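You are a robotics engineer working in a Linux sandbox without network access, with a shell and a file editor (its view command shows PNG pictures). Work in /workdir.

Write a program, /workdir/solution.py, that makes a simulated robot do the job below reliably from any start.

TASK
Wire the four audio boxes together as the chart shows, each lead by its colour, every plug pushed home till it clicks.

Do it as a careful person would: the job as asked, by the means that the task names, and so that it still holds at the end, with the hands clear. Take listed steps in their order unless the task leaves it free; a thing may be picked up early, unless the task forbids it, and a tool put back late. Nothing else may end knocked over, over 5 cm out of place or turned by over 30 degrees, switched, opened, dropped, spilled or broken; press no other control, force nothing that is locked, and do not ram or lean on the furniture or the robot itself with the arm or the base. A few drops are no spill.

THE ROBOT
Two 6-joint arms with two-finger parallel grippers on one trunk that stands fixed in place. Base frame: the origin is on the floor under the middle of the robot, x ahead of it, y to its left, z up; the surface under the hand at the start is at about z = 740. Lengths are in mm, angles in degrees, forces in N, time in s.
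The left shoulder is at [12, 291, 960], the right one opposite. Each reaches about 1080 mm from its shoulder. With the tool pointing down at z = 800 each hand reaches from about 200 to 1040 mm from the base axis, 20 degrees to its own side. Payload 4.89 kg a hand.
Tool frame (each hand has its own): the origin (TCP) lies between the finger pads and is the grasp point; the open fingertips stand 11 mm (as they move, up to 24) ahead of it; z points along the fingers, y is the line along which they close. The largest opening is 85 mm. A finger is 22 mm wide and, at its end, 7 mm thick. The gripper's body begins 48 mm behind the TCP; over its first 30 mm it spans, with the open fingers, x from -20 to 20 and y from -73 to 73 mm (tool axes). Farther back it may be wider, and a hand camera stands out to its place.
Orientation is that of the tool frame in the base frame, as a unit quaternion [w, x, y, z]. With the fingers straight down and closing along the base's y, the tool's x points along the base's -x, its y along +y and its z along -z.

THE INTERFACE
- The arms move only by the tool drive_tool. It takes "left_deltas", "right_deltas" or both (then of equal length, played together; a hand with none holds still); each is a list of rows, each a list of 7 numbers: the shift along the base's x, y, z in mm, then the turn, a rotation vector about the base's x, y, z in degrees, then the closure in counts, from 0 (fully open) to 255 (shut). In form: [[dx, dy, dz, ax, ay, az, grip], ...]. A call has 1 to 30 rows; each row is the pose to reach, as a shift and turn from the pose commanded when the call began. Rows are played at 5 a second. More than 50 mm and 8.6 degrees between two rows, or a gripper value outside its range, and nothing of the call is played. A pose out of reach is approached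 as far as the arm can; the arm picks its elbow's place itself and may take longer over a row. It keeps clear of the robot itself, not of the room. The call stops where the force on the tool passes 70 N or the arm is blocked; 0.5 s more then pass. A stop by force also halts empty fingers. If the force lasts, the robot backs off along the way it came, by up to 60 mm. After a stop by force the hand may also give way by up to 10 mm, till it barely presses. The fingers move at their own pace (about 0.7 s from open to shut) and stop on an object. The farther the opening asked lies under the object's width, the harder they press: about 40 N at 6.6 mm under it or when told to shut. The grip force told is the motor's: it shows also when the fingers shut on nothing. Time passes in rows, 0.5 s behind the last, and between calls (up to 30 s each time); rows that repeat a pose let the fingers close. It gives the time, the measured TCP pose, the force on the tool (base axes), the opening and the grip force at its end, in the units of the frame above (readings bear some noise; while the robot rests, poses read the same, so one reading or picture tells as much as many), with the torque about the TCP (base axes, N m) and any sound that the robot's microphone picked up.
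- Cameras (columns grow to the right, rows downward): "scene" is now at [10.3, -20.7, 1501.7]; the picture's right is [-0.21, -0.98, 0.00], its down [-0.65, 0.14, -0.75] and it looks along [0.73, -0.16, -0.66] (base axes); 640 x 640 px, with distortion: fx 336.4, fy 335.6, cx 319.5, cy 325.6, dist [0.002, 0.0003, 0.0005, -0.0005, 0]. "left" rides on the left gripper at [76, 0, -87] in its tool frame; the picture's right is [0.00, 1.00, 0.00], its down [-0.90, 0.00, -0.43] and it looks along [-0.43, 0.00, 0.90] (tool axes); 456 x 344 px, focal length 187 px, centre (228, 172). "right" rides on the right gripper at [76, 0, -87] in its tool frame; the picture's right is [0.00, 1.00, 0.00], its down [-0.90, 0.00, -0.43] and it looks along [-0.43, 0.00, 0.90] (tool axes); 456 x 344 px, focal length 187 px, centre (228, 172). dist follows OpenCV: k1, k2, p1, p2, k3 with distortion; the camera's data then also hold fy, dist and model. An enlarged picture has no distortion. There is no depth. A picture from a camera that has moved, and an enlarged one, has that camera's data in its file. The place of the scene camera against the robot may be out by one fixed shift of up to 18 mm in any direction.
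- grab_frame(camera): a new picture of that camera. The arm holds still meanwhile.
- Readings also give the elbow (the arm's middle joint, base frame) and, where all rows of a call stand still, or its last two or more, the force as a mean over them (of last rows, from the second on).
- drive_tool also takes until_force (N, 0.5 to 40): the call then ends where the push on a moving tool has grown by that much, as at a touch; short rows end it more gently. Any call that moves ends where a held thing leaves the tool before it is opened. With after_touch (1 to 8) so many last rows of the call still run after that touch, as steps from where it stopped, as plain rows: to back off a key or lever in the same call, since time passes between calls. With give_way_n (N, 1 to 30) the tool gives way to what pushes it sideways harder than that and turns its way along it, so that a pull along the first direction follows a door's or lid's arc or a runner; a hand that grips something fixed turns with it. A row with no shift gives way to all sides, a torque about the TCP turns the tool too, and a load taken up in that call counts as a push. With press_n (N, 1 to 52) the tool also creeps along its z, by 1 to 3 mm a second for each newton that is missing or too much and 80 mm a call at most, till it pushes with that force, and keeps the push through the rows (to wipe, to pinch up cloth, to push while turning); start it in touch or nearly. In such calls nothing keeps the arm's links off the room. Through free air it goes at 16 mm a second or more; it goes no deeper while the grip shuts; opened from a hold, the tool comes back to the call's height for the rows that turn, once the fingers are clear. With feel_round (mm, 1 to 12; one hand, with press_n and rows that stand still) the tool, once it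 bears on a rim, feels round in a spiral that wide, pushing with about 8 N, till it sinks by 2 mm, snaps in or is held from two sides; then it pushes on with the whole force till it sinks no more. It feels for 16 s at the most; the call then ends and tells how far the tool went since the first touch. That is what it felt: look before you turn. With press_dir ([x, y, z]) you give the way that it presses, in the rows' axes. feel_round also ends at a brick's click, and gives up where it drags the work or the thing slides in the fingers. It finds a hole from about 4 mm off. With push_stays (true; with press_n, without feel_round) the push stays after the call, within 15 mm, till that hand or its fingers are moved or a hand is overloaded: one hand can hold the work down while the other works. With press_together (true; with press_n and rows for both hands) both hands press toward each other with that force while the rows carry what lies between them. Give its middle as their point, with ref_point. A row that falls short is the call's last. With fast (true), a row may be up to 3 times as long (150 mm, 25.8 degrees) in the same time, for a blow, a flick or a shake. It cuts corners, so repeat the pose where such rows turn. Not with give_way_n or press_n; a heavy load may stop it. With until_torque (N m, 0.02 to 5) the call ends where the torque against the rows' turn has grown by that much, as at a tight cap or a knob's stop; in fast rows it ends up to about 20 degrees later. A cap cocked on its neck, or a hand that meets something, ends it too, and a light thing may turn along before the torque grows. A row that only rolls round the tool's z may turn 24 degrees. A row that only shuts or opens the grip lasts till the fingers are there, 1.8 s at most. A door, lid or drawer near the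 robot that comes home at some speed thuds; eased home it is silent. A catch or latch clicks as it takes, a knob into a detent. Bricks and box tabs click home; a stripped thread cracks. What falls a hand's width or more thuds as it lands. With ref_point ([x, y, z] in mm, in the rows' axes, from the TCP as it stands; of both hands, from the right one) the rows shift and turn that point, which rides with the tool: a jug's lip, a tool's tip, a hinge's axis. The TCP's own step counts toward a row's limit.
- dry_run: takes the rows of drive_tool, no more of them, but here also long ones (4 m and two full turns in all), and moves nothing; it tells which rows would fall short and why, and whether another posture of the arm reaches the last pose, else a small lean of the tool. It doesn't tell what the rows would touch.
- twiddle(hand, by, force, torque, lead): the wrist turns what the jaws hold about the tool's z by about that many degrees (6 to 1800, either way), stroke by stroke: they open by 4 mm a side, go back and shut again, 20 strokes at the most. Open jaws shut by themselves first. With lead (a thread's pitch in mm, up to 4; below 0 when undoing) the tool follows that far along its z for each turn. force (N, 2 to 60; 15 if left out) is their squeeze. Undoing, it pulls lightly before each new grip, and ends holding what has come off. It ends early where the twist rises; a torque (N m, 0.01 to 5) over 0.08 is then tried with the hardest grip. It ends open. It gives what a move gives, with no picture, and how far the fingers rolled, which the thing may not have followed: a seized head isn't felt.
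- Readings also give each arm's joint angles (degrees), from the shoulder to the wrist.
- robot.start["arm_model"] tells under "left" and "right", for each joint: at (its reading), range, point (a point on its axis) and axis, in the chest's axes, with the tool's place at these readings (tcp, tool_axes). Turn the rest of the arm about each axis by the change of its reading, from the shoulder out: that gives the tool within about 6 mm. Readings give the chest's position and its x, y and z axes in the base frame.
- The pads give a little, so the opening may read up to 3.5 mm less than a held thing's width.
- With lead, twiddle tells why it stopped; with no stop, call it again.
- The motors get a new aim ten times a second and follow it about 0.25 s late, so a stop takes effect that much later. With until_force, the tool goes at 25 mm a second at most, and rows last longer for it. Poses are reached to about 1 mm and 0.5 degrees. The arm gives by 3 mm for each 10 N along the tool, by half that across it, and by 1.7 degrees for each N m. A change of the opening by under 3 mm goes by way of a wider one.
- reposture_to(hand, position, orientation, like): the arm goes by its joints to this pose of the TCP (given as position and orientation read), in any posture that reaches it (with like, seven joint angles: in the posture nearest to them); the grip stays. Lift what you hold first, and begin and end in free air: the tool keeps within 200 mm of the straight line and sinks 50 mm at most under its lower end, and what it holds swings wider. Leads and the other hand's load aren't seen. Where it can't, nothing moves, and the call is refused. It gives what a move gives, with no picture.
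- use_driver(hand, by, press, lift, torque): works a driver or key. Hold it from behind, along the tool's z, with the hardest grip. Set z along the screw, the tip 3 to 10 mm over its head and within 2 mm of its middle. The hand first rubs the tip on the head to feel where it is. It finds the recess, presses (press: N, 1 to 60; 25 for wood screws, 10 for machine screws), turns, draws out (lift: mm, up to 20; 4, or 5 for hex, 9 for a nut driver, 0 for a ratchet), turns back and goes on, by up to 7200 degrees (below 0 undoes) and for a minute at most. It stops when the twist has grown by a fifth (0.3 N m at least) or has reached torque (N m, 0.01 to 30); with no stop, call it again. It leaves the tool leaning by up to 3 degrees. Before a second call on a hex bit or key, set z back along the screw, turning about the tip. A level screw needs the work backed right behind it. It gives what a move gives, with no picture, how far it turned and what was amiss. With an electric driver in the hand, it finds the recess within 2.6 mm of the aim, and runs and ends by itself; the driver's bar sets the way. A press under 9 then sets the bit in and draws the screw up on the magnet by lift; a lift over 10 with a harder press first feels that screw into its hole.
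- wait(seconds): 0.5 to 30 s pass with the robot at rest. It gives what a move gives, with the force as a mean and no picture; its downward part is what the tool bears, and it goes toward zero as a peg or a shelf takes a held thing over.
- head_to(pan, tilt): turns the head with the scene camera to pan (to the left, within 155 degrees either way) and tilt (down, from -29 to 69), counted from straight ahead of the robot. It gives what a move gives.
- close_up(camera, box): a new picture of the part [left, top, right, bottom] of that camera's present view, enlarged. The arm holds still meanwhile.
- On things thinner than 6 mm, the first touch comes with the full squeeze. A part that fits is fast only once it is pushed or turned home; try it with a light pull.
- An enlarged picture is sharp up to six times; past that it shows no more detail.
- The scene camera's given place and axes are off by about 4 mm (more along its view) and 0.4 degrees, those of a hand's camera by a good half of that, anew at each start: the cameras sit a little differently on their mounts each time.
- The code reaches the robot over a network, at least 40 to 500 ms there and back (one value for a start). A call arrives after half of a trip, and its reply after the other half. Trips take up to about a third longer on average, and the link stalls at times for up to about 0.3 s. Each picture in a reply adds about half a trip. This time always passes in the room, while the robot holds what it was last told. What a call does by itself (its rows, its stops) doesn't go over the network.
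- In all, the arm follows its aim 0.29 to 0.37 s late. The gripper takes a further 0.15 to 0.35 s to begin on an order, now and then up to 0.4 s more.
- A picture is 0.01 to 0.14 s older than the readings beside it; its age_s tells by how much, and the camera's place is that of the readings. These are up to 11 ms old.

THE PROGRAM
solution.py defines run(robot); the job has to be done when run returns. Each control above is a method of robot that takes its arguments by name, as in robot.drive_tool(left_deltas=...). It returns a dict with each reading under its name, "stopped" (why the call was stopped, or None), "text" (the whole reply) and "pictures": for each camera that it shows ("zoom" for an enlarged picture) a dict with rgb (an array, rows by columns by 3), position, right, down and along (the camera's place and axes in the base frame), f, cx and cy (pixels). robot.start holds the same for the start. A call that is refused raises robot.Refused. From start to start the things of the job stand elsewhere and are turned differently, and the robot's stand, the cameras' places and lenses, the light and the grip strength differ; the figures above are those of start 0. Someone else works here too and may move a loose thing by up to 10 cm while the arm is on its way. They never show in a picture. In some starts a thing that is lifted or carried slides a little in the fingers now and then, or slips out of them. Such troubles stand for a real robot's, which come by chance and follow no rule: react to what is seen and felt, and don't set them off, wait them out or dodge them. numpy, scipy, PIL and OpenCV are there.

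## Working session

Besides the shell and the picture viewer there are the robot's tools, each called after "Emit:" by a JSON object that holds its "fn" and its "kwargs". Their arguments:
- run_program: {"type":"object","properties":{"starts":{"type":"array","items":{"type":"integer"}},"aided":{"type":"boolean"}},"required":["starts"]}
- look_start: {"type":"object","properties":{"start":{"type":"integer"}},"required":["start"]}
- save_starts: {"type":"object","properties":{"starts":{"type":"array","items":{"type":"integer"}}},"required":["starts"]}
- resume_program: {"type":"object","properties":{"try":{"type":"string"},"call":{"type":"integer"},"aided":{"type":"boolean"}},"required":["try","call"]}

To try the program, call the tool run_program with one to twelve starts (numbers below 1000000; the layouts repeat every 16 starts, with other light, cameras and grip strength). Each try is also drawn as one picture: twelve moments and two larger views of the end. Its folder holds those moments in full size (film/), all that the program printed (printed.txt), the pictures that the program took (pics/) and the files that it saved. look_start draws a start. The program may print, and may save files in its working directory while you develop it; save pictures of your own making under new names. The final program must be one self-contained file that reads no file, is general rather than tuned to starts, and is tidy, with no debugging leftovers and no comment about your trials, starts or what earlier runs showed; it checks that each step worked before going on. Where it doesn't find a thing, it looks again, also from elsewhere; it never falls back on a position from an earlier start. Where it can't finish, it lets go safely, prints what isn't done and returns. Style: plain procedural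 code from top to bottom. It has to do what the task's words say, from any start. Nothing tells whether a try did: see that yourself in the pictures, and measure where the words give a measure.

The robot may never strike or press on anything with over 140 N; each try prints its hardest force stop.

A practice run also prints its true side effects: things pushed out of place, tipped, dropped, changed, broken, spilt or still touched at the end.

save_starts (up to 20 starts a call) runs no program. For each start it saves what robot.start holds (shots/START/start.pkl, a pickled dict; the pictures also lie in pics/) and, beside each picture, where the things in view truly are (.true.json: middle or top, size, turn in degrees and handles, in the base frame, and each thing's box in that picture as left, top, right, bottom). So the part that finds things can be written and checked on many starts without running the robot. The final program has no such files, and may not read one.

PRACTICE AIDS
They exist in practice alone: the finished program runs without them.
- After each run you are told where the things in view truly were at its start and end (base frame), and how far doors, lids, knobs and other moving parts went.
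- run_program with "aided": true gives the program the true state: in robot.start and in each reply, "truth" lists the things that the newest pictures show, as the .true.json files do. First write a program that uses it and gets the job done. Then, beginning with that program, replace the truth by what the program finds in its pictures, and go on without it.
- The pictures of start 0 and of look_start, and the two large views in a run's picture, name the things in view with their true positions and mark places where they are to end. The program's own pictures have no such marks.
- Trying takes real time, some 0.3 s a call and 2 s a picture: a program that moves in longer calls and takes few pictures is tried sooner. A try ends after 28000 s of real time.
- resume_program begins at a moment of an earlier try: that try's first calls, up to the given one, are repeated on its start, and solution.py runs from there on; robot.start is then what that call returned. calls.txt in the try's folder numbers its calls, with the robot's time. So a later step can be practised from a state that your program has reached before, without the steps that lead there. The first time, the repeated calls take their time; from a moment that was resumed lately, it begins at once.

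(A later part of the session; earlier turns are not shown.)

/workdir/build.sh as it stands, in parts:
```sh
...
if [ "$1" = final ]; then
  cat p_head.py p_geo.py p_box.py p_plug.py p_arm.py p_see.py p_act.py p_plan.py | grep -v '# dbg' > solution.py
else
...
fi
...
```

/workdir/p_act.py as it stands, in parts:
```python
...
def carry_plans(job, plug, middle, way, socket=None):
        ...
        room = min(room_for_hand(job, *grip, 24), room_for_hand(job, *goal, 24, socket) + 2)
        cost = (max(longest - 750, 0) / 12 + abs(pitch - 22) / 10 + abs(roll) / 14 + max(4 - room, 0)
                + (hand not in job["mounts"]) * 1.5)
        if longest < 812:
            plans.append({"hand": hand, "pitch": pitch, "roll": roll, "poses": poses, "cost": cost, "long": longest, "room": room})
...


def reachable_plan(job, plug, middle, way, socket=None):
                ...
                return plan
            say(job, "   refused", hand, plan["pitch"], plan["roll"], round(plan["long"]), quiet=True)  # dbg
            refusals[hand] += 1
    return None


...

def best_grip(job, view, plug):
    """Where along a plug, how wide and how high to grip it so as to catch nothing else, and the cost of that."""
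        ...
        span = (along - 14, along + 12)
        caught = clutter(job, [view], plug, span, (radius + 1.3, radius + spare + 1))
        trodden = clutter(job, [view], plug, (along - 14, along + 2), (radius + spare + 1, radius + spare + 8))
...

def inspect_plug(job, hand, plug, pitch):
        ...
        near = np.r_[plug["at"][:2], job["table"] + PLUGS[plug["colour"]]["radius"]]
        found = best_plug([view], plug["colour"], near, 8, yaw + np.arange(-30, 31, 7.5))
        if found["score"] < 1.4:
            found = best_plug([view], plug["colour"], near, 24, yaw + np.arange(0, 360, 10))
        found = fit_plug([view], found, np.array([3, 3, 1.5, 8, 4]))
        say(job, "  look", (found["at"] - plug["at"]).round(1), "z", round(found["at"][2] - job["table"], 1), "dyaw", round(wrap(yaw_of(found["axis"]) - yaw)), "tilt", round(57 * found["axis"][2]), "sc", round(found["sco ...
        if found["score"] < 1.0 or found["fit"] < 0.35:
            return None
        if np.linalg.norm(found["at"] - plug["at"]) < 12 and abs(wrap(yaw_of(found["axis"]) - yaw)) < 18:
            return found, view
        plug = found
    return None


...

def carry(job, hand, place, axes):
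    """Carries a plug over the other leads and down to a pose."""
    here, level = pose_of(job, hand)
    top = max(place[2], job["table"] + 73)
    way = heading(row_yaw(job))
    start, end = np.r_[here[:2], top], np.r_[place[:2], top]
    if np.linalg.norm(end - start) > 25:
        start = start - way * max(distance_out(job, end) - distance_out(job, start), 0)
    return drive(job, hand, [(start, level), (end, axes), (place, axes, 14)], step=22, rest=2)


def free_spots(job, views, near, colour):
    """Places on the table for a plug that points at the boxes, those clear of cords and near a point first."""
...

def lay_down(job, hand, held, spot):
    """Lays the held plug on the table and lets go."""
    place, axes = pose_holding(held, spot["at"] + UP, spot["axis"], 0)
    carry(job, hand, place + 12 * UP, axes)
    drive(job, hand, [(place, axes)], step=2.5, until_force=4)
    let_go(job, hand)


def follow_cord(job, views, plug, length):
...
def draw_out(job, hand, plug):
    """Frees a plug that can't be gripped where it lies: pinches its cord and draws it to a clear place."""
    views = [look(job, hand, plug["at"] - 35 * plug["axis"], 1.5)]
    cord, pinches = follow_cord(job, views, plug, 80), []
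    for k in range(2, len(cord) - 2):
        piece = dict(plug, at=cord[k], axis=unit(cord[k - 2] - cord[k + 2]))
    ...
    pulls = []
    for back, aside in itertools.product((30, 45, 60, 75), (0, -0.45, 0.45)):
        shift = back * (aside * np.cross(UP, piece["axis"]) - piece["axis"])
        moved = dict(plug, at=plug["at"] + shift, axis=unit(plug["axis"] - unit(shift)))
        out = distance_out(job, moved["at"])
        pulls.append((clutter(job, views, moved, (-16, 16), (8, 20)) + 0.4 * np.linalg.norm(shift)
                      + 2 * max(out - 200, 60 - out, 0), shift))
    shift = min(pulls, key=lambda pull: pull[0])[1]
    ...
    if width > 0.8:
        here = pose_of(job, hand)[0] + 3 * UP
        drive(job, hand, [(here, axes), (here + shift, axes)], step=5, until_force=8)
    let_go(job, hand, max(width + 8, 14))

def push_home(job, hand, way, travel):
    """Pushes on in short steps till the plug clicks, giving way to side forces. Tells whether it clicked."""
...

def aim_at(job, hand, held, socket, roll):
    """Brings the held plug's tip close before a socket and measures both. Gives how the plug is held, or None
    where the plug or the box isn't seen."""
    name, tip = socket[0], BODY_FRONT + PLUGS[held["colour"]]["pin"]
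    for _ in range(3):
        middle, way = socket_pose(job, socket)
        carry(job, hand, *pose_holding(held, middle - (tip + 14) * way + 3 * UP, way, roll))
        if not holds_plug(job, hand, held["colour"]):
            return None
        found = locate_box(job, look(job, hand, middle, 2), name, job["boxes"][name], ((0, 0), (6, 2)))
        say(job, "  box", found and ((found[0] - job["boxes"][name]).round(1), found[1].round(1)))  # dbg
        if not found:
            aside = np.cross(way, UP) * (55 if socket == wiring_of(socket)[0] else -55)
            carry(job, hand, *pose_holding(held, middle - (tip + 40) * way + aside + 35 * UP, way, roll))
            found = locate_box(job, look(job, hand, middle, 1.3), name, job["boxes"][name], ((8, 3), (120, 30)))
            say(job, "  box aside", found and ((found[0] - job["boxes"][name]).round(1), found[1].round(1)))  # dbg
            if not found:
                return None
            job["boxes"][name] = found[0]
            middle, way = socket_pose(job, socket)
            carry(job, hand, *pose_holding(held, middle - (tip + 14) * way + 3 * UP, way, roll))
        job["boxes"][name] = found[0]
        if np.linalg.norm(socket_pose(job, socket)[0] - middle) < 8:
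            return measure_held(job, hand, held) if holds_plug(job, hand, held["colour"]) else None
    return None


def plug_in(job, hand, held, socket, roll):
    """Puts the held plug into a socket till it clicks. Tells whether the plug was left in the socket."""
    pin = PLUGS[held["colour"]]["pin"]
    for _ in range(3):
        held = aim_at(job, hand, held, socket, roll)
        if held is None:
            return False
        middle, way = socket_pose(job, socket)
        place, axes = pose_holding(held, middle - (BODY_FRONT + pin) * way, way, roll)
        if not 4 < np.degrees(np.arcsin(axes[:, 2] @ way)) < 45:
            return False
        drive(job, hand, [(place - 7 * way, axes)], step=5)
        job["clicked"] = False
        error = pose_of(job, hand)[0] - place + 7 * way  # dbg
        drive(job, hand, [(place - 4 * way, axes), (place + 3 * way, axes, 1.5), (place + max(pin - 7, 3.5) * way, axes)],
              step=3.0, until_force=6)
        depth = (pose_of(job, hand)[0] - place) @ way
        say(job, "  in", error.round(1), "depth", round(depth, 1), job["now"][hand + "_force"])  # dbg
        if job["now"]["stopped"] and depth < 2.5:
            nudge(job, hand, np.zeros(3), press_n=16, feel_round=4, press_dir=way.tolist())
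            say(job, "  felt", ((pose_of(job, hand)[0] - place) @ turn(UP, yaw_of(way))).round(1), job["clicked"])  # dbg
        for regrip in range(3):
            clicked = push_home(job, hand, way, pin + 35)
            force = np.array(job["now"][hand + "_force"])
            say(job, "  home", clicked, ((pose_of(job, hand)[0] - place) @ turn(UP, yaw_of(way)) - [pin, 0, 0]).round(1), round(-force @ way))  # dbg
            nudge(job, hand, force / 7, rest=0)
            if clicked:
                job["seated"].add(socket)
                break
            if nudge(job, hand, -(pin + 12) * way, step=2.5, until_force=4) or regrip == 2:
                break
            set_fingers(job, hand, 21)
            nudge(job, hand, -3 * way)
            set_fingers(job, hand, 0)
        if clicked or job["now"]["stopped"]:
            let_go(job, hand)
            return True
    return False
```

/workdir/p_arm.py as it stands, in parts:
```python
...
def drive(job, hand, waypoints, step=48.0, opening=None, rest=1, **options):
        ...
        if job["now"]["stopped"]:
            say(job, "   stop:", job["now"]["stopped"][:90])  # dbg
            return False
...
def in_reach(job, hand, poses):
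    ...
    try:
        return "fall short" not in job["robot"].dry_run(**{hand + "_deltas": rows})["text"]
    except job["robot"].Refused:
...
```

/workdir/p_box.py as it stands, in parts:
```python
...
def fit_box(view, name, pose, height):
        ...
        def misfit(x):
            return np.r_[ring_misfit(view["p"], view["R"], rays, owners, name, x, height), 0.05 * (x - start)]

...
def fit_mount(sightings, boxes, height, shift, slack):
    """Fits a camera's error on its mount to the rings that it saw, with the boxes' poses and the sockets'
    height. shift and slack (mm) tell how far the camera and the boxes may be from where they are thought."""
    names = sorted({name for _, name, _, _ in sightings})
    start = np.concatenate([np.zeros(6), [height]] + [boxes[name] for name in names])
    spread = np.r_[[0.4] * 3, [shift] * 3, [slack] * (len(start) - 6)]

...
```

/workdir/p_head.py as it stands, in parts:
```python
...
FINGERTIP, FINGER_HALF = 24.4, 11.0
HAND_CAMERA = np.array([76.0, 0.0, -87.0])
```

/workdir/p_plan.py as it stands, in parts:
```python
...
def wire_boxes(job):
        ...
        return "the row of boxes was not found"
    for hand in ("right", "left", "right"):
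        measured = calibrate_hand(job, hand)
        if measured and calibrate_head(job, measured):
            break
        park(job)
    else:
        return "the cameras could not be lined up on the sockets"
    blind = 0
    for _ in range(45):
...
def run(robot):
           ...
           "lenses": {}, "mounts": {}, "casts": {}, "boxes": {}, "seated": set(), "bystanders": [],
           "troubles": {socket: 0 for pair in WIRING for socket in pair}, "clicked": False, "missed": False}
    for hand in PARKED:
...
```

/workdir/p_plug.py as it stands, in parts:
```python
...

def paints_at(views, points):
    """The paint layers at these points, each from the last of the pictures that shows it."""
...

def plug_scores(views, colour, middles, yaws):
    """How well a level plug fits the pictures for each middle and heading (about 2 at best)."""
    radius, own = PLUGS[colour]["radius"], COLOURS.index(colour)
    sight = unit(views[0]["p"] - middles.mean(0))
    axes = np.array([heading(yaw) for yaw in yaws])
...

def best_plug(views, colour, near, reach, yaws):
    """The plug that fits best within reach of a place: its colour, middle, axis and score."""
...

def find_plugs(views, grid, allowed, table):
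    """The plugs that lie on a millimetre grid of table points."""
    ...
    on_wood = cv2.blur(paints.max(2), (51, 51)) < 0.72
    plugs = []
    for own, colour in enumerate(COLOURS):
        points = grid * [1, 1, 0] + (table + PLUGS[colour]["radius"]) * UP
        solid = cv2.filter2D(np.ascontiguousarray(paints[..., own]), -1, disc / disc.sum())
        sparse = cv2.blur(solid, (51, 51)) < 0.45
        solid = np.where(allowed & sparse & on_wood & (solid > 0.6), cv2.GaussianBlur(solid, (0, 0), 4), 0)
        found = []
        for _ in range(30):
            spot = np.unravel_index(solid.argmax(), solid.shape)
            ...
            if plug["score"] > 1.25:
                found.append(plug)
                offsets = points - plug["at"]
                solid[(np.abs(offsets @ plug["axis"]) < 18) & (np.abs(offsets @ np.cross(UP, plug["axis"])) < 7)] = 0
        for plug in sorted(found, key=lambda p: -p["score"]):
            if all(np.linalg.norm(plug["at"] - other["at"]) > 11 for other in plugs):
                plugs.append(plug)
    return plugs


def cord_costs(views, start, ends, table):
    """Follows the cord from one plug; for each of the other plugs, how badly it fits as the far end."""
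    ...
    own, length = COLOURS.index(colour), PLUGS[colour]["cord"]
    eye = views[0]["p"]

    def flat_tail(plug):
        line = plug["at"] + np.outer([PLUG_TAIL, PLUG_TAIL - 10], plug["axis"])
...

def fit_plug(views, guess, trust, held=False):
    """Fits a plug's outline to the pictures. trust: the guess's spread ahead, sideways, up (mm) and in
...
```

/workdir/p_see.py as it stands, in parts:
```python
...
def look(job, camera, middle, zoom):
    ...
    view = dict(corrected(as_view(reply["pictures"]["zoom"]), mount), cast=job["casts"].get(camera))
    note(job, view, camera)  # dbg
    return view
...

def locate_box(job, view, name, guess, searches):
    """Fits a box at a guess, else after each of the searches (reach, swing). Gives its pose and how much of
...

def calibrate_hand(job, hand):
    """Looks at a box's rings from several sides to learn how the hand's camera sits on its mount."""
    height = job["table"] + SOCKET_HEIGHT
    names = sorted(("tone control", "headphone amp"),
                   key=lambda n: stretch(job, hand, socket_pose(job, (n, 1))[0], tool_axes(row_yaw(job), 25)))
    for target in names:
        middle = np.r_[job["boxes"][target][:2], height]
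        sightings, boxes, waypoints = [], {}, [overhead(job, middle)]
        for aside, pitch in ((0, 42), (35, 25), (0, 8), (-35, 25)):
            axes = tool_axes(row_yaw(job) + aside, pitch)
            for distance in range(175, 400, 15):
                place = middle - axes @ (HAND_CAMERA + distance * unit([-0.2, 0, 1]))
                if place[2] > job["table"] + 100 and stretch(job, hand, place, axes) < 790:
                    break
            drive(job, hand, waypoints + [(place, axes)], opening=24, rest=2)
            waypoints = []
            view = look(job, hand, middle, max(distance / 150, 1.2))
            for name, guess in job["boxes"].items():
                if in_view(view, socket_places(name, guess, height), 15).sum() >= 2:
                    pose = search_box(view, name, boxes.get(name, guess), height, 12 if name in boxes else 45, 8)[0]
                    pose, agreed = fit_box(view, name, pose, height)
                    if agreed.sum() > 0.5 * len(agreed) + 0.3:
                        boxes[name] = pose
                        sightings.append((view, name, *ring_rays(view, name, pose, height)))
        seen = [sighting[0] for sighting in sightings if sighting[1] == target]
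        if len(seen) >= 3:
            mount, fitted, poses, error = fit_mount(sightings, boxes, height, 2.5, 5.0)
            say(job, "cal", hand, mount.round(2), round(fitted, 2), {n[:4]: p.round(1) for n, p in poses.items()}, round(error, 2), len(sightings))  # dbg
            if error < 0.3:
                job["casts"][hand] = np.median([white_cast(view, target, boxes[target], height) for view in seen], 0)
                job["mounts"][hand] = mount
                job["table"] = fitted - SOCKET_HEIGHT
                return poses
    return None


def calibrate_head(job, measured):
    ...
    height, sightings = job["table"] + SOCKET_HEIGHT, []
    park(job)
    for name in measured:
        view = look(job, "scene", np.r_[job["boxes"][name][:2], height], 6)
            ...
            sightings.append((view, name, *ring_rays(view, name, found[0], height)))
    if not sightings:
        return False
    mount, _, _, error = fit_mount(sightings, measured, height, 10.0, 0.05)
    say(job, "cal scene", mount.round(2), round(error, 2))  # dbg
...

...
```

View /workdir/v/a.png

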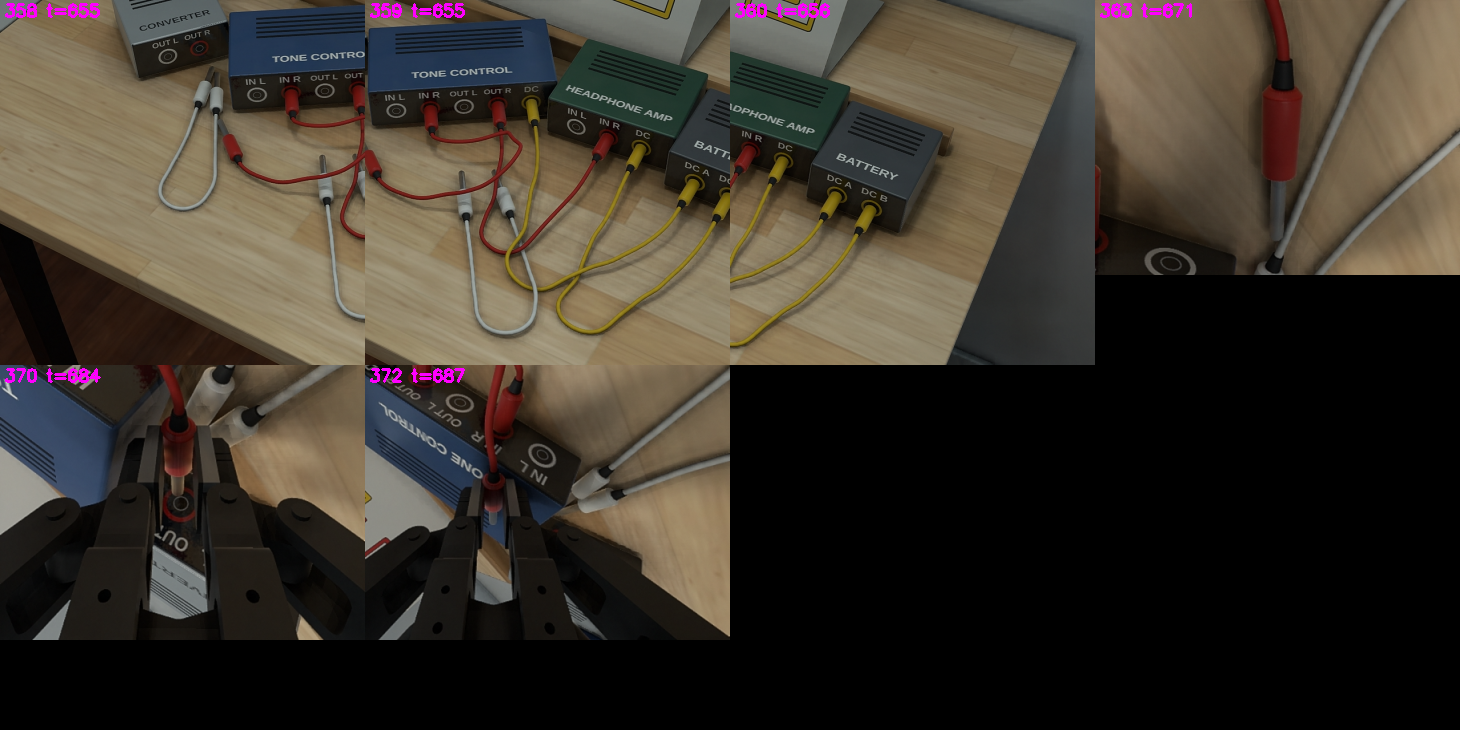

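```bash
cd /workdir && cat > ed.py <<'E'
def sub(f,a,b,n=1):
    s=open(f).read(); assert a in s,(f,a); open(f,'w').write(s.replace(a,b) if n==0 else s.replace(a,b,n))
def func(f,name,new):
    import re
    s=open(f).read(); m=re.search(r'^def '+name+r'\(.*?(?=^\S|\Z)',s.replace('\n\n\n','\n\n\n'),re.S|re.M)
    i=s.index('def '+name+'('); m=re.compile(r'\n\n\n(?=\S|\Z)').search(s,i); j=m.end() if m else len(s)
    open(f,'w').write(s[:i]+(new.strip('\n')+'\n\n\n' if new else '')+s[j:])
E
python - <<'E'
from ed import *
func('p_plug.py','paints_at','''
def paints_at(view, points):
    return sample(view, points, paint_layers(view))


def merged(views, corner, yaw, size):
    """Joins pictures from one eye into a picture of the table as from above, the later ones over the earlier.
    It begins at a corner, has the heading yaw upward and spans size (mm)."""
    eye, scale = views[0]["p"], 1.5
    axes = np.column_stack([heading(yaw - 90), -heading(yaw), -UP])
    offset = (corner - eye) @ axes
    right, down = np.meshgrid(*[(np.arange(int(side * scale)) + 0.5) / scale for side in size])
    points = corner + right[..., None] * axes[:, 0] + down[..., None] * axes[:, 1]
    layers = np.zeros(right.shape + (5,), np.float32)
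    for view in views:
        seen = in_view(view, points, 2)
        layers[seen] = paints_at(view, points[seen])
    return {"rgb": layers, "layers": layers, "p": eye, "R": axes, "f": scale * offset[2], "fy": scale * offset[2],
            "cx": -scale * offset[0], "cy": -scale * offset[1], "dist": None}


def without(view, plug, cord):
    """The view with one plug and its cord wiped out, so that only other things are left."""
    own, radius = COLOURS.index(plug["colour"]), PLUGS[plug["colour"]]["radius"]
    layers = paint_layers(view).copy()
    side = unit(np.cross(UP, plug["axis"]))
    angles = np.radians(np.arange(0, 360, 15))[:, None]
    ring = np.cos(angles) * side + np.sin(angles) * np.cross(plug["axis"], side)
    tip = BODY_FRONT + PLUGS[plug["colour"]]["pin"]
    for ends, width, wiped in (((BODY_RIM - 3.5, BODY_FRONT + 1), radius + 1.3, [own, 3]),
                               ((PLUG_TAIL - 2, BODY_RIM), 5.2, [own, 3]), ((BODY_FRONT, tip + 2), 4.6, [0, 3])):
        points = np.vstack([plug["at"] + end * plug["axis"] + width * ring for end in ends])
        mask = np.zeros(layers.shape[:2], np.uint8)
        cv2.fillConvexPoly(mask, cv2.convexHull(project(view, points).astype(np.int32)), 1)
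        layers[..., wiped] *= 1 - mask[..., None]
    thickness = int(7.5 * view["f"] / ((cord[0] - view["p"]) @ view["R"][:, 2]))
    mask = cv2.polylines(np.zeros_like(mask), [project(view, cord).astype(np.int32)], False, 1, thickness)
    layers[..., [own, 3]] *= 1 - mask[..., None]
    return dict(view, layers=layers)
''')
s=open('p_plug.py').read()
s=s.replace('plug_scores(views,','plug_scores(view,').replace('best_plug(views,','best_plug(view,').replace('find_plugs(views,','find_plugs(view,').replace('cord_costs(views,','cord_costs(view,').replace('paints_at(views,','paints_at(view,')
s=s.replace('sight = unit(views[0]["p"]','sight = unit(view["p"]').replace('''    eye = views[0]["p"]

    def flat''','''    eye = view["p"]

    def flat''')
open('p_plug.py','w').write(s)
func('p_plug.py','fit_plug','''
def fit_plug(view, guess, trust, held=False):
    """Fits a plug's outline to a picture. trust: the guess's spread ahead, sideways, up (mm) and in
    heading and tilt (degrees). Gives the plug, with the share of its outline that agrees as "fit"."""
    side = unit(np.cross(UP, guess["axis"]))
    frame = np.array([guess["axis"], side, np.cross(guess["axis"], side)])
    circles = outline_circles(guess["colour"])
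    if held:
        circles = circles[np.abs(circles[:, 2]) != 88]

    def posed(x):
        return dict(guess, at=guess["at"] + x[:3] @ frame, axis=unit(np.r_[1, np.tan(np.radians(x[3:]))] @ frame))

    x = np.zeros(5)
    for reach in (3.0, 1.8, 1.0, 0.6):
        found, normals, to_mm = outline_edges(view, posed(x), circles, reach)

        def misfit(y):
            return ((outline_pixels(view, posed(y), circles, normals) - found) * normals).sum(1) * to_mm

        def weighed(y):
            errors = misfit(y) / (0.3 * reach)
            return np.r_[np.sign(errors) * np.sqrt(np.log1p(errors ** 2)), y / trust]

        x = least_squares(weighed, x, max_nfev=25).x
    return dict(posed(x), fit=float(((to_mm > 0) & (np.abs(misfit(x)) < 0.3)).mean()))
''')
func('p_see.py','loose_plugs','''
def loose_plugs(job, view):
    """The plugs that a picture shows on the table by the boxes."""
    grid = row_point(job, *np.meshgrid(np.arange(-350, 520.0), np.arange(-30, 320.0)))
    allowed = np.ones(grid.shape[:2], bool)
    for name, pose in job["boxes"].items():
        local = (grid - [pose[0], pose[1], 0]) @ turn(UP, pose[2])
        half = (len(BOXES[name]) - 1) * SOCKET_STEP / 2 + BOX_MARGIN
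        allowed &= (local[..., 0] < -4) | (local[..., 0] > BOX_DEPTH) | (np.abs(local[..., 1]) > half)
    plugs = find_plugs(view, grid, allowed, job["table"])
    for socket in job["seated"]:
        seated = seated_plug(job, socket)
        sight = unit(seated["at"] - view["p"])
        plugs = [plug for plug in plugs if plug["colour"] != seated["colour"]
                 or np.linalg.norm(np.cross(plug["at"] - seated["at"], sight)) > 9]
    return likeliest(job, plugs)


def likeliest(job, plugs):
    """The best of these plugs, each once, and of each colour no more than are still loose."""
    kept = []
    for plug in sorted(plugs, key=lambda p: -p["score"]):
        colours = [colour_of(socket) for socket in job["seated"]] + [other["colour"] for other in kept]
        if colours.count(plug["colour"]) < 4 and all(np.linalg.norm(plug["at"] - other["at"]) > 11 for other in kept
                                                     if other["colour"] == plug["colour"]):
            kept.append(plug)
    return kept
''')
sub('p_see.py','''    return views, loose_plugs(job, views)''','''    view = merged(views, row_point(job, -400, -60), row_yaw(job), (970, 430))
    return view, loose_plugs(job, view)''')
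sub('p_see.py','and gives the pictures and the loose plugs','and gives a picture of the table and the loose plugs')
sub('p_plug.py','''        found = []
        for _ in''','''        for _ in''')
sub('p_plug.py','found.append(plug)','plugs.append(plug)')
sub('p_plug.py','''        for plug in sorted(found, key=lambda p: -p["score"]):
            if all(np.linalg.norm(plug["at"] - other["at"]) > 11 for other in plugs):
                plugs.append(plug)
''','')
E
cat > t12.py <<'E'
exec(open('rp.py').read())
M=np.array([0,.19,-.05,5.62,12.55,-3.7])
def L(n): return dict(corrected(as_view(load(f'runs/009_start16/pics/{n:03d}_zoom.png')),M),cast=(0,.03))
job=dict(table=739.4,seated=set(),boxes={'converter':np.array([954.5,-43.2,-41.9]),'tone control':np.array([834.5,-176.4,-45]),'headphone amp':np.array([700.1,-310.75,-45]),'battery':np.array([586.8,-396,-49.4])}); set_row(job)
ims=[]
_b=best_plug
def best_plug(v,c,near,*a):
    p=_b(v,c,near,*a); cv2.circle(im,tuple(project(v,near).astype(int)),5,(255,0,255) if p['score']>1.25 else (0,255,255),2); return p
for n in (202,299):
    t=time.time(); v=merged([L(n+k) for k in range(4)],row_point(job,-400,-60),row_yaw(job),(970,430)); print(time.time()-t)
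    l=v['layers']; im=(np.clip(np.dstack([l[...,0]+l[...,1]+l[...,2],l[...,0]+l[...,2],l[...,0]+.4*l[...,3]]),0,1)*255).astype(np.uint8)
    P=loose_plugs(job,v); print(time.time()-t,[(p['colour'][0],round(p['score'],1),round(distance_right(job,p['at'])),round(distance_out(job,p['at']))) for p in P])
    ims.append(im)
save('v/a.png',np.vstack(ims))
E
python t12.py | cut -c1-330
```

```text
1.3649919033050537
5.183186292648315 [('w', 2.0, -39, 67), ('w', 2.0, -83, 61), ('r', 2.0, -120, 124), ('r', 2.0, -163, 127), ('y', 2.0, 199, 175), ('w', 2.0, 123, 139), ('w', 1.8, 159, 131), ('r', 1.8, 25, -5), ('r', 1.8, 183, -6), ('y', 1.8, 343, 20), ('y', 1.7, 305, 17), ('y', 1.7, 220, -9)]
1.4244349002838135
5.228256702423096 [('w', 2.0, -83, 61), ('w', 2.0, -39, 67), ('w', 2.0, 123, 138), ('r', 1.8, -50, -5), ('r', 1.8, -177, 3), ('r', 1.8, 25, -6), ('r', 1.8, 183, -6), ('y', 1.8, 343, 20), ('y', 1.7, 60, -7), ('y', 1.7, 305, 17), ('y', 1.7, 220, -9), ('w', 1.6, 157, 116)]
```

View /workdir/v/a.png

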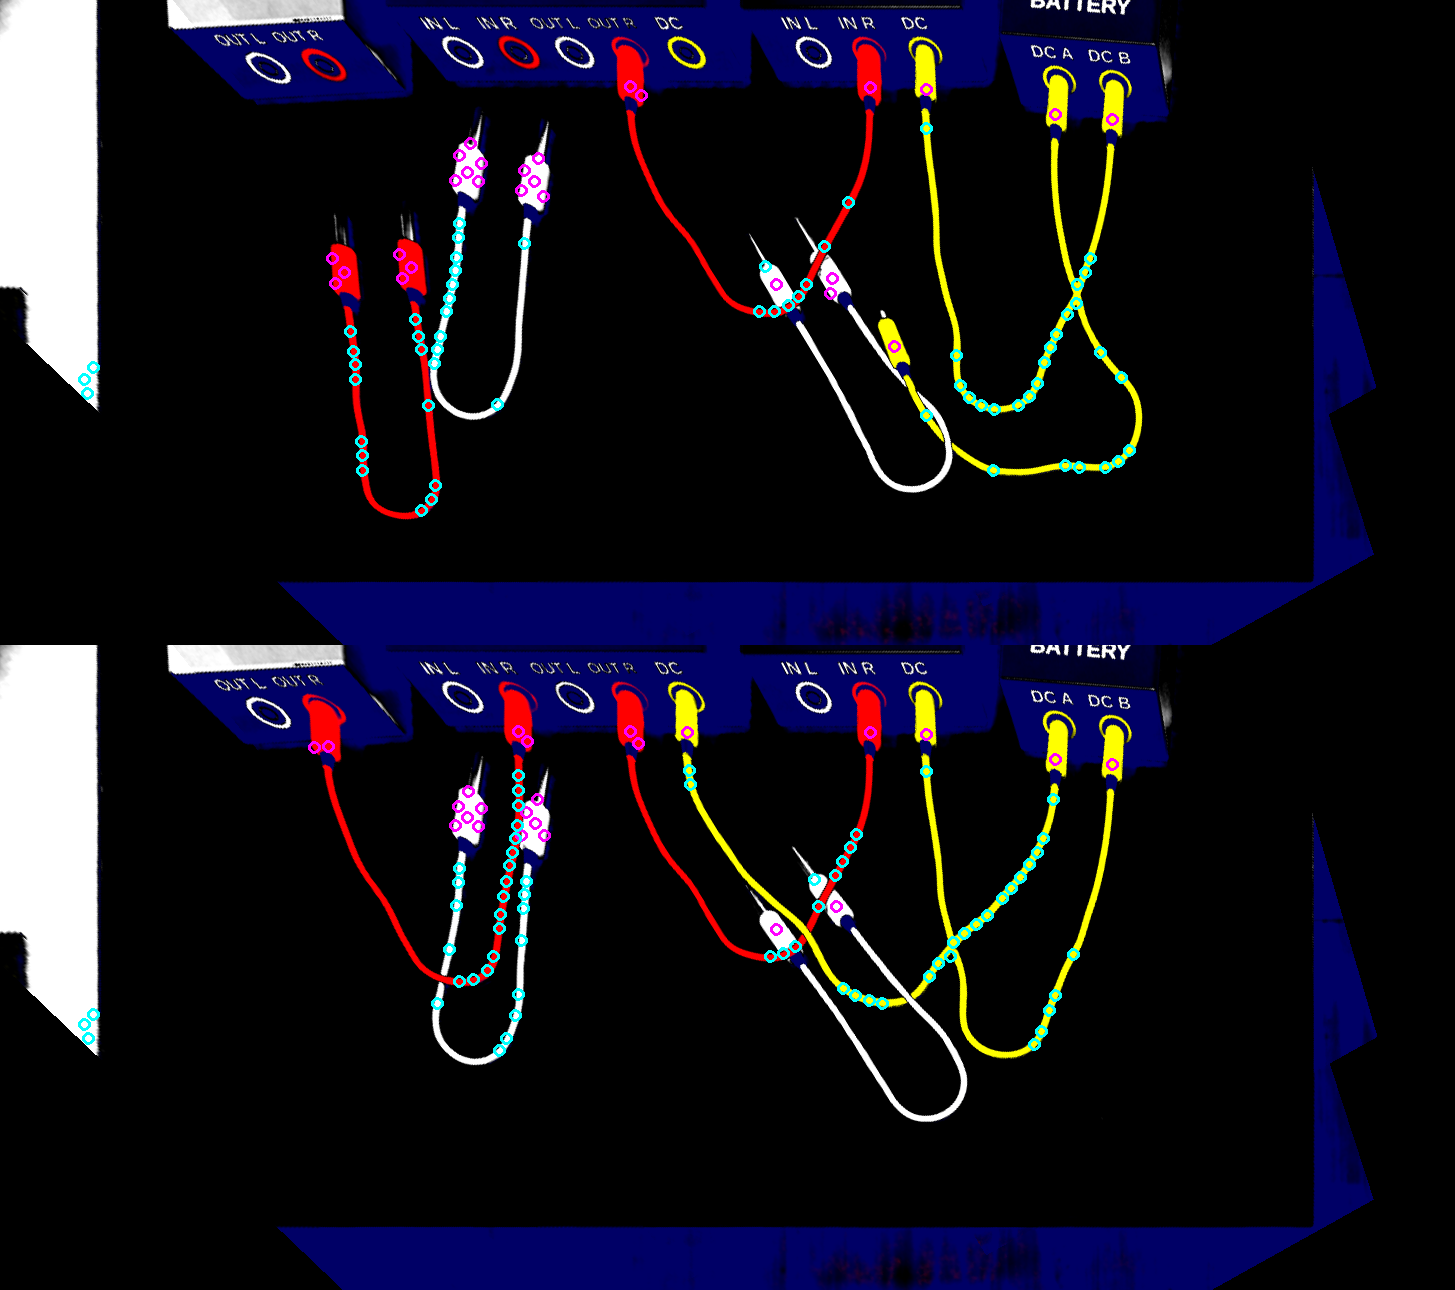

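```bash
cd /workdir && python - <<'E'
from ed import *
sub('p_plug.py','(9, 9)','(11, 11)'); sub('p_plug.py','(solid > 0.6)','(solid > 0.7)')
sub('p_plug.py','''np.cross(UP, plug["axis"])) < 7)] = 0''','''np.cross(UP, plug["axis"])) < 9)] = 0''')
sub('p_plug.py','for _ in range(30):','for _ in range(20):')
for f in ('p_act.py','p_plan.py'):
    s=open(f).read()
    s=s.replace('best_plug([view],','best_plug(view,').replace('fit_plug([view],','fit_plug(view,').replace('job, [view],','job, view,').replace('views, ','view, ').replace('job, views)','job, view)')
    open(f,'w').write(s)
sub('p_box.py','0.05 * (x - start)]','[0.05, 0.05, 0.4] * (x - start)]')
func('p_see.py','locate_box','''
def locate_box(job, view, name, guess, searches, needed=None):
    """Fits a box at a guess, trying the searches (reach, swing) in turn until enough of its rings agree.
    Gives its pose and the share of each ring that agrees, or None."""
    height = job["table"] + SOCKET_HEIGHT
    taken = [place for other, pose in job["boxes"].items() if other != name
             for place in socket_places(other, pose, height)]
    needed = needed or sum(0.2 if (name, k) in job["seated"] else 0.45 for k in range(len(BOXES[name])))
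    for reach, swing in searches:
        pose = search_box(view, name, guess, height, reach, swing, taken)[0] if reach else guess
        pose, agreed = fit_box(view, name, pose, height)
        if agreed.sum() >= needed:
            return pose, agreed
    return None
''')
func('p_see.py','calibrate_hand','''
def calibrate_hand(job, hand):
    """Looks at the rings from several sides to learn how a hand's camera sits on its mount.
    Gives the poses of the boxes that it measured, or None."""
    height = job["table"] + SOCKET_HEIGHT
    middle = (socket_pose(job, ("tone control", 4))[0] + socket_pose(job, ("headphone amp", 0))[0]) / 2
    sightings, boxes, casts, waypoints = [], {}, [], [overhead(job, middle)]
    for aside, pitch in ((0, 45), (35, 30), (15, 8), (-15, 12), (-35, 30)):
        axes = tool_axes(row_yaw(job) + aside, pitch)
        for distance in range(170, 420, 10):
            place = middle - axes @ (HAND_CAMERA + distance * unit([-0.15, 0, 1]))
            if place[2] > job["table"] + 95 and stretch(job, hand, place, axes) < 795:
                break
        if not in_reach(job, hand, waypoints + [(place, axes)]):
            continue
        drive(job, hand, waypoints + [(place, axes)], opening=24, rest=2)
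        waypoints = []
        view = look(job, hand, middle, max(distance / 160, 1.1))
        for name, guess in job["boxes"].items():
            if in_view(view, socket_places(name, guess, height), 15).sum() >= 2:
                pose = search_box(view, name, boxes.get(name, guess), height, 12 if name in boxes else 45, 6)[0]
                pose, agreed = fit_box(view, name, pose, height)
                if (agreed > 0.6).sum() >= 2 and agreed.sum() > 0.55 * len(agreed):
                    boxes[name] = pose
                    sightings.append((view, name, *ring_rays(view, name, pose, height)))
                    if any(share > 0.6 and colour == "white" for share, colour in zip(agreed, BOXES[name])):
                        casts.append(white_cast(view, name, pose, height))
    if len({id(sighting[0]) for sighting in sightings}) < 3 or not casts:
        return None
    mount, fitted, poses, error = fit_mount(sightings, boxes, height, 2.5, (0.1 if job["mounts"] else 2.0, 5.0))
    say(job, "cal", hand, mount.round(2), round(fitted, 2), {n[:4]: p.round(1) for n, p in poses.items()}, round(error, 2), len(sightings), np.median(casts, 0).round(2))  # dbg
    if error > 0.3:
        return None
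    job["mounts"][hand], job["casts"][hand], job["table"] = mount, np.median(casts, 0), fitted - SOCKET_HEIGHT
    return poses
''')
sub('p_see.py','height, 10.0, 0.05)','height, 10.0, (0.02, 0.02))')
sub('p_box.py','[slack] * (len(start) - 6)]','slack[0], [slack[1]] * (len(start) - 7)]')
sub('p_box.py','''shift and slack (mm) tell how far the camera and the boxes may be from where they are thought."""''','''shift (mm) tells how far the camera may be off, slack how far the height and the boxes may be."""''')
sub('p_arm.py','''        return "fall short" not in job["robot"].dry_run(**{hand + "_deltas": rows})["text"]''','''        text = job["robot"].dry_run(**{hand + "_deltas": rows})["text"]
        "fall short" in text and say(job, "   refused", text[:170])  # dbg
        return "fall short" not in text''')
sub('p_arm.py','''            say(job, "   stop:", job["now"]["stopped"][:90])  # dbg''','''            say(job, "   stop:", job["now"]["stopped"][11:90], options)  # dbg''')
sub('p_act.py','''            say(job, "   refused", hand, plan["pitch"], plan["roll"], round(plan["long"]), quiet=True)  # dbg
''','')
sub('p_act.py','''        cost = (max(longest - 750, 0) / 12 + abs(pitch - 22) / 10 + abs(roll) / 14 + max(4 - room, 0)
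                + (hand not in job["mounts"]) * 1.5)
        if longest < 812:''','''        cost = max(longest - 750, 0) / 12 + abs(pitch - 22) / 10 + abs(roll) / 14 + max(4 - room, 0)
        if longest < 812 and hand in job["mounts"]:''')
func('p_act.py','best_grip','''
def best_grip(job, others, plug):
    """Where along a plug, how wide and how high to grip it so as to catch nothing else, after the cost of
    that. others is a picture without the plug."""
    radius, grips = PLUGS[plug["colour"]]["radius"], []
    lying_on = clutter(job, others, plug, (-13, 14), (0, radius - 1))
    for along, spare in itertools.product((0, -3, 2, -5), (5, 3.2)):
        caught = clutter(job, others, plug, (along - 14, along + 12), (radius - 1, radius + spare + 1))
        trodden = clutter(job, others, plug, (along - 14, along + 2), (radius + spare + 1, radius + spare + 8))
        cost = 4 * lying_on + caught + 0.25 * trodden + 0.4 * abs(along) + (5 - spare) * 0.8
        grips.append((cost, along, 2 * (radius + spare), 1.5 * (trodden > 8)))
    return min(grips)
''')
sub('p_act.py','''        if found["score"] < 1.0 or found["fit"] < 0.35:
            return None
''','''        if found["score"] < 1.0 or found["fit"] < 0.35:
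            return None
        if found["at"][2] < near[2] + 1.5:
            sight = found["at"] - view["p"]
            found["at"] = view["p"] + sight * (near[2] - view["p"][2]) / sight[2]
            found["axis"] = heading(yaw_of(found["axis"]))
''')
func('p_act.py','pick_up','''
def pick_up(job, hand, plug, others, pitch, grip):
    """Grips a measured plug, draws its pin out from under any cord and lifts it.
    Gives how it is held, or None with the hand empty."""
    _, along, opening, raised = grip
    short = lower_hand(job, hand, *grip_pose(job, plug, pitch, along, raised), opening)
    if short < 2.5:
        set_fingers(job, hand, 0)
    say(job, "  grip", np.round(grip, 1), "short", round(short, 1), "w", job["now"][hand + "_grip_width"])  # dbg
    if holds_plug(job, hand, plug["colour"]):
        place, axes = pose_of(job, hand)
        held = held_as(plug, place, axes)
        held["at"][1] = 0.0
        pin = PLUGS[plug["colour"]]["pin"]
        covered = clutter(job, others, plug, (BODY_FRONT - 3, BODY_FRONT + pin), (0, 5)) > 10
        back = place + 3 * UP - heading(yaw_of(plug["axis"])) * (pin + 12 if covered else 8)
        nudge(job, hand, 3 * UP, rest=0)
        if drive(job, hand, [(back, axes), (back + 45 * UP, axes)], step=10, rest=0, until_force=SNAG) \\
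                and holds_plug(job, hand, plug["colour"]):
            return held
        drive(job, hand, [(back, axes)], step=5, until_force=SNAG)
    let_go(job, hand, opening)
    return None
''')
func('p_act.py','carry','''
def carry(job, hand, place, axes):
    """Carries a plug over the other leads and down to a pose. Stops, and says so, where it snags or is lost."""
    here, level = pose_of(job, hand)
    waypoints = [(place, axes)]
    if np.linalg.norm((place - here)[:2]) > 15:
        top = max(place[2], job["table"] + 73)
        start, end = np.r_[here[:2], top], np.r_[place[:2], top]
        start = start - heading(row_yaw(job)) * np.clip(85 - distance_out(job, start), 0, 30)
        waypoints = [(start, level), (end, axes)] + waypoints
    return drive(job, hand, waypoints, step=20, rest=2, until_force=SNAG)
''')
func('p_act.py','lay_down','''
def lay_down(job, hand, held, spot):
    """Lays the held plug on the table, at a spot if it gets there, and lets go."""
    place, axes = pose_holding(held, spot["at"] + UP, heading(yaw_of(spot["axis"])), 0)
    carry(job, hand, place + 12 * UP, axes)
    drive(job, hand, [(np.r_[pose_of(job, hand)[0][:2], place[2]], axes)], step=2.5, until_force=4)
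    let_go(job, hand)
''')
sub('p_act.py','''    views = [look(job, hand, plug["at"] - 35 * plug["axis"], 1.5)]
    cord, pinches = follow_cord(job, view, plug, 80), []
    for k in range(2, len(cord) - 2):''','''    view = look(job, hand, plug["at"] - 35 * plug["axis"], 1.4)
    cord, pinches = follow_cord(job, view, plug, 130), []
    view = without(view, plug, cord)
    for k in range(2, 19):''')
sub('p_act.py','clutter(job, view, piece, (-14, 13), (4.5, 15))','clutter(job, view, piece, (-14, 13), (0, 8)) + clutter(job, view, piece, (-14, 13), (0, 15))')
sub('p_act.py','itertools.product((30, 45, 60, 75), (0, -0.45, 0.45))','itertools.product((25, 40, 55, 70), (0, -0.4, 0.4, -0.9, 0.9))')
sub('p_act.py','''        shift = back * (aside * np.cross(UP, piece["axis"]) - piece["axis"])
        moved = dict(plug, at=plug["at"] + shift, axis=unit(plug["axis"] - unit(shift)))
        out = distance_out(job, moved["at"])
        pulls.append((clutter(job, view, moved, (-16, 16), (8, 20)) + 0.4 * np.linalg.norm(shift)
                      + 2 * max(out - 200, 60 - out, 0), shift))''','''        shift = back * unit(aside * np.cross(UP, piece["axis"]) - piece["axis"])
        line = piece["at"] + shift - plug["at"]
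        trail = np.linalg.norm(piece["at"] - plug["at"])
        moved = dict(plug, at=piece["at"] + shift - trail * unit(line), axis=-unit(line))
        out = distance_out(job, moved["at"])
        pulls.append((clutter(job, view, moved, (-18, 22), (0, 11)) + clutter(job, view, moved, (-18, 18), (0, 20))
                      + 0.3 * back + 2 * max(out - 210, 60 - out, 0)
                      + 30 * max(3 - room_for_hand(job, place + shift, axes, 14), 0), shift))''')
sub('p_act.py','''        here = pose_of(job, hand)[0] + 3 * UP
        drive(job, hand, [(here, axes), (here + shift, axes)], step=5, until_force=8)''','''        nudge(job, hand, 3 * UP, rest=0)
        nudge(job, hand, shift, step=5, until_force=SNAG)''')
func('p_act.py','push_home','''
def push_home(job, hand, way, travel, limit):
    """Pushes on in short steps, giving way to side forces, till the plug clicks or the force passes a limit."""
    start = pose_of(job, hand)[0]
    for _ in range(int(travel / 2)):
        force = np.array(job["now"][hand + "_force"])
        say(job, "   push", round((pose_of(job, hand)[0] - start) @ way, 1), force.round(), round(-force @ way))  # dbg
        if job["clicked"] or -force @ way > limit or (pose_of(job, hand)[0] - start) @ way > travel:
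            break
        aside = force - (force @ way) * way
        give = np.clip(aside / 8, -1, 1) * (np.linalg.norm(aside) > 3)
        if not nudge(job, hand, (3.5 if -force @ way < 12 else 2.0) * way + give, step=1.8, rest=0):
            break
    return job["clicked"]
''')
func('p_act.py','aim_at','''
def aim_at(job, hand, held, socket, roll):
    """Brings the held plug's tip close before a socket and measures the box and the plug anew.
    Gives how the plug is held, or None where it snags, or where it or the box isn't seen."""
    name, tip = socket[0], BODY_FRONT + PLUGS[held["colour"]]["pin"]

    def bring(offset):
        middle, way = socket_pose(job, socket)
        place = middle - tip * way + turn(UP, yaw_of(way)) @ offset
        return carry(job, hand, *pose_holding(held, place, way, roll)) and holds_plug(job, hand, held["colour"])

    def measure_box(zoom, searches, needed=None):
        view = look(job, hand, socket_pose(job, socket)[0], zoom)
        found = locate_box(job, view, name, job["boxes"][name], searches, needed)
        say(job, "  box", found and ((found[0] - job["boxes"][name]).round(1), found[1].round(1)))  # dbg
        if found:
            job["boxes"][name] = found[0]
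        return bool(found)

    if not bring([-14, 0, 3]):
        return None
    if not measure_box(2, ((0, 0), (5, 1)), 0.3):
        inward = -1 if socket == wiring_of(socket)[0] else 1
        if not (bring([-40, 55 * inward, 35]) and measure_box(1.3, ((8, 3), (30, 12))) and bring([-14, 0, 3])):
            return None
    return measure_held(job, hand, held)
''')
func('p_act.py','plug_in','''
def plug_in(job, hand, held, socket, roll):
    """Puts the held plug into a socket till it clicks. Tells whether the plug was left in the socket."""
    pin = PLUGS[held["colour"]]["pin"]
    for _ in range(3):
        held = aim_at(job, hand, held, socket, roll)
        if held is None:
            return False
        middle, way = socket_pose(job, socket)
        mouth, axes = pose_holding(held, middle - (BODY_FRONT + pin) * way, way, roll)
        if not 4 < np.degrees(np.arcsin(axes[:, 2] @ way)) < 45:
            return False
        drive(job, hand, [(mouth - 7 * way, axes)], step=5)
        job["clicked"] = False
        error = pose_of(job, hand)[0] - mouth + 7 * way  # dbg
        drive(job, hand, [(mouth - 3 * way, axes), (mouth + 3 * way, axes, 1.6)], step=2.2, until_force=8)
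        say(job, "  in", error.round(1), "depth", round((pose_of(job, hand)[0] - mouth) @ way, 1), job["now"][hand + "_force"])  # dbg
        push_home(job, hand, way, 4, 13)
        if not job["clicked"] and (pose_of(job, hand)[0] - mouth) @ way < 3:
            nudge(job, hand, np.array(job["now"][hand + "_force"]) / 5, rest=0)
            nudge(job, hand, np.zeros(3), press_n=14, feel_round=4, press_dir=way.tolist())
            say(job, "  felt", ((pose_of(job, hand)[0] - mouth) @ turn(UP, yaw_of(way))).round(1), job["clicked"])  # dbg
        left = pin - 9 - (pose_of(job, hand)[0] - mouth) @ way
        if not job["clicked"] and left > 3:
            nudge(job, hand, left * way, step=2.5, until_force=13)
        for regrip in (True, True, False):
            push_home(job, hand, way, 45, 28)
            force = np.array(job["now"][hand + "_force"])
            say(job, "  home", job["clicked"], ((pose_of(job, hand)[0] - mouth) @ turn(UP, yaw_of(way)) - [pin, 0, 0]).round(1), round(-force @ way))  # dbg
            nudge(job, hand, force / 7, rest=0)
            if job["clicked"]:
                job["seated"].add(socket)
            elif nudge(job, hand, -(pin + 12) * way, step=2.5, until_force=4):
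                break
            if job["clicked"] or not regrip:
                let_go(job, hand)
                return True
            set_fingers(job, hand, 21)
            nudge(job, hand, -3 * way)
            set_fingers(job, hand, 0)
    return False
''')
sub('p_head.py','''HAND_CAMERA = np.array([76.0, 0.0, -87.0])
''','''HAND_CAMERA = np.array([76.0, 0.0, -87.0])
SNAG = 3.5
''')
sub('p_plan.py','''    plugs = []
    for plug in sorted((plug for view in views for plug in loose_plugs(job, [view])), key=lambda p: -p["score"]):
        if all(np.linalg.norm(plug["at"] - other["at"]) > 11 for other in plugs):
            plugs.append(plug)
    return plugs
''','''    return likeliest(job, [plug for view in views for plug in loose_plugs(job, view)])
''')
func('p_plan.py','work_on','''
def work_on(job, view, plug, socket):
    """One go at a plug: frees it, moves it within reach, or plugs it in."""
    middle, way = socket_pose(job, socket)
    plan = reachable_plan(job, plug, middle - BODY_FRONT * way, way, socket) or staging_plan(job, view, plug, socket)
    say(job, plug["colour"], "s,d,yaw", round(distance_right(job, plug["at"])), round(distance_out(job, plug["at"])), round(wrap(yaw_of(plug["axis"]) - row_yaw(job))), "->", socket, plan and [plan[k] if k == "hand" else round(plan[k]) for k in ("hand", "pitch", "roll", "long", "room")], "staged" * bool(plan and "spot" in plan))  # dbg
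    seen = plan and inspect_plug(job, plan["hand"], plug, plan["pitch"])
    if not seen:
        return
    hand, pitch = plan["hand"], plan["pitch"]
    plug, close = seen
    others = without(close, plug, follow_cord(job, close, plug, 30))
    grip = best_grip(job, others, plug)
    cramped = room_for_hand(job, *grip_pose(job, plug, pitch, grip[1]), grip[2]) < 0
    if cramped or job["fumbled"] or grip[0] > 35 + 15 * job["troubles"][socket]:
        say(job, "  blocked", cramped, job["fumbled"], np.round(grip, 1))  # dbg
        job["fumbled"] = False
        draw_out(job, hand, plug)
        return
    held = pick_up(job, hand, plug, others, pitch, grip)
    if held and "spot" in plan:
        lay_down(job, hand, held, plan["spot"])
    elif not held or not plug_in(job, hand, held, socket, plan["roll"]):
        job["fumbled"] = grip[0] > 8 or job["troubles"][socket] % 3 == 2
        if held and holds_plug(job, hand, plug["colour"]):
            lay_down(job, hand, held, plug)
        elif held:
            let_go(job, hand)
''')
sub('p_plan.py','"missed": False','"fumbled": False')
sub('p_plan.py','''    for hand in ("right", "left", "right"):
        measured = calibrate_hand(job, hand)
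        if measured and calibrate_head(job, measured):
            break
        park(job)
    else:
        return "the cameras could not be lined up on the sockets"
''','''    for hand in 2 * list(PARKED):
        if hand not in job["mounts"] or "scene" not in job["mounts"]:
            measured = calibrate_hand(job, hand)
            park(job)
            if measured and "scene" not in job["mounts"]:
                calibrate_head(job, measured)
    if "scene" not in job["mounts"]:
        return "the cameras could not be lined up on the sockets"
''')
sub('p_see.py','''    park(job)
    for name in measured:''','''    for name in measured:''')
sub('p_see.py','''    if not sightings:
        return False''','''    if not sightings:
        return''')
sub('p_see.py','''    if error > 0.5:
        return False''','''    if error > 0.5:
        return''')
sub('p_see.py','''    set_row(job)
    return True


def loose''','''    set_row(job)


def loose''')
E
grep -n "views" p_act.py p_plan.py; ./build.sh; python t12.py | cut -c1-100; cat > lg.sh <<'E'
#!/bin/bash
# lg.sh run [t0 t1]
f=$(ls -d /workdir/runs/*$1 | tail -1)/log.txt
if [ -n "$2" ]; then awk -v a=$2 -v b=$3 '$1>=a && $1<=b' $f | grep -v "^ *[0-9]*    \(conv\|tone\|head\|batt\) (((" | cut -c1-190
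else grep -v "^ *[0-9]*    \(conv\|tone\|head\|batt\)\|push" $f | cut -c1-170; fi
E
chmod +x lg.sh
```

```text
p_plan.py:111:    views = []
p_plan.py:120:            views.append(look(job, hand, spot["at"], 1.6))
p_plan.py:121:    return likeliest(job, [plug for view in views for plug in loose_plugs(job, view)])
1.1477456092834473
1.9888064861297607 [('r', 2.0, -120, 124), ('r', 2.0, -164, 127), ('w', 2.0, -83, 61), ('w', 2.0, -3
1.011171817779541
1.8067235946655273 [('w', 2.0, -82, 61), ('w', 2.0, -38, 67), ('w', 2.0, 123, 138), ('r', 1.8, -50, 
```

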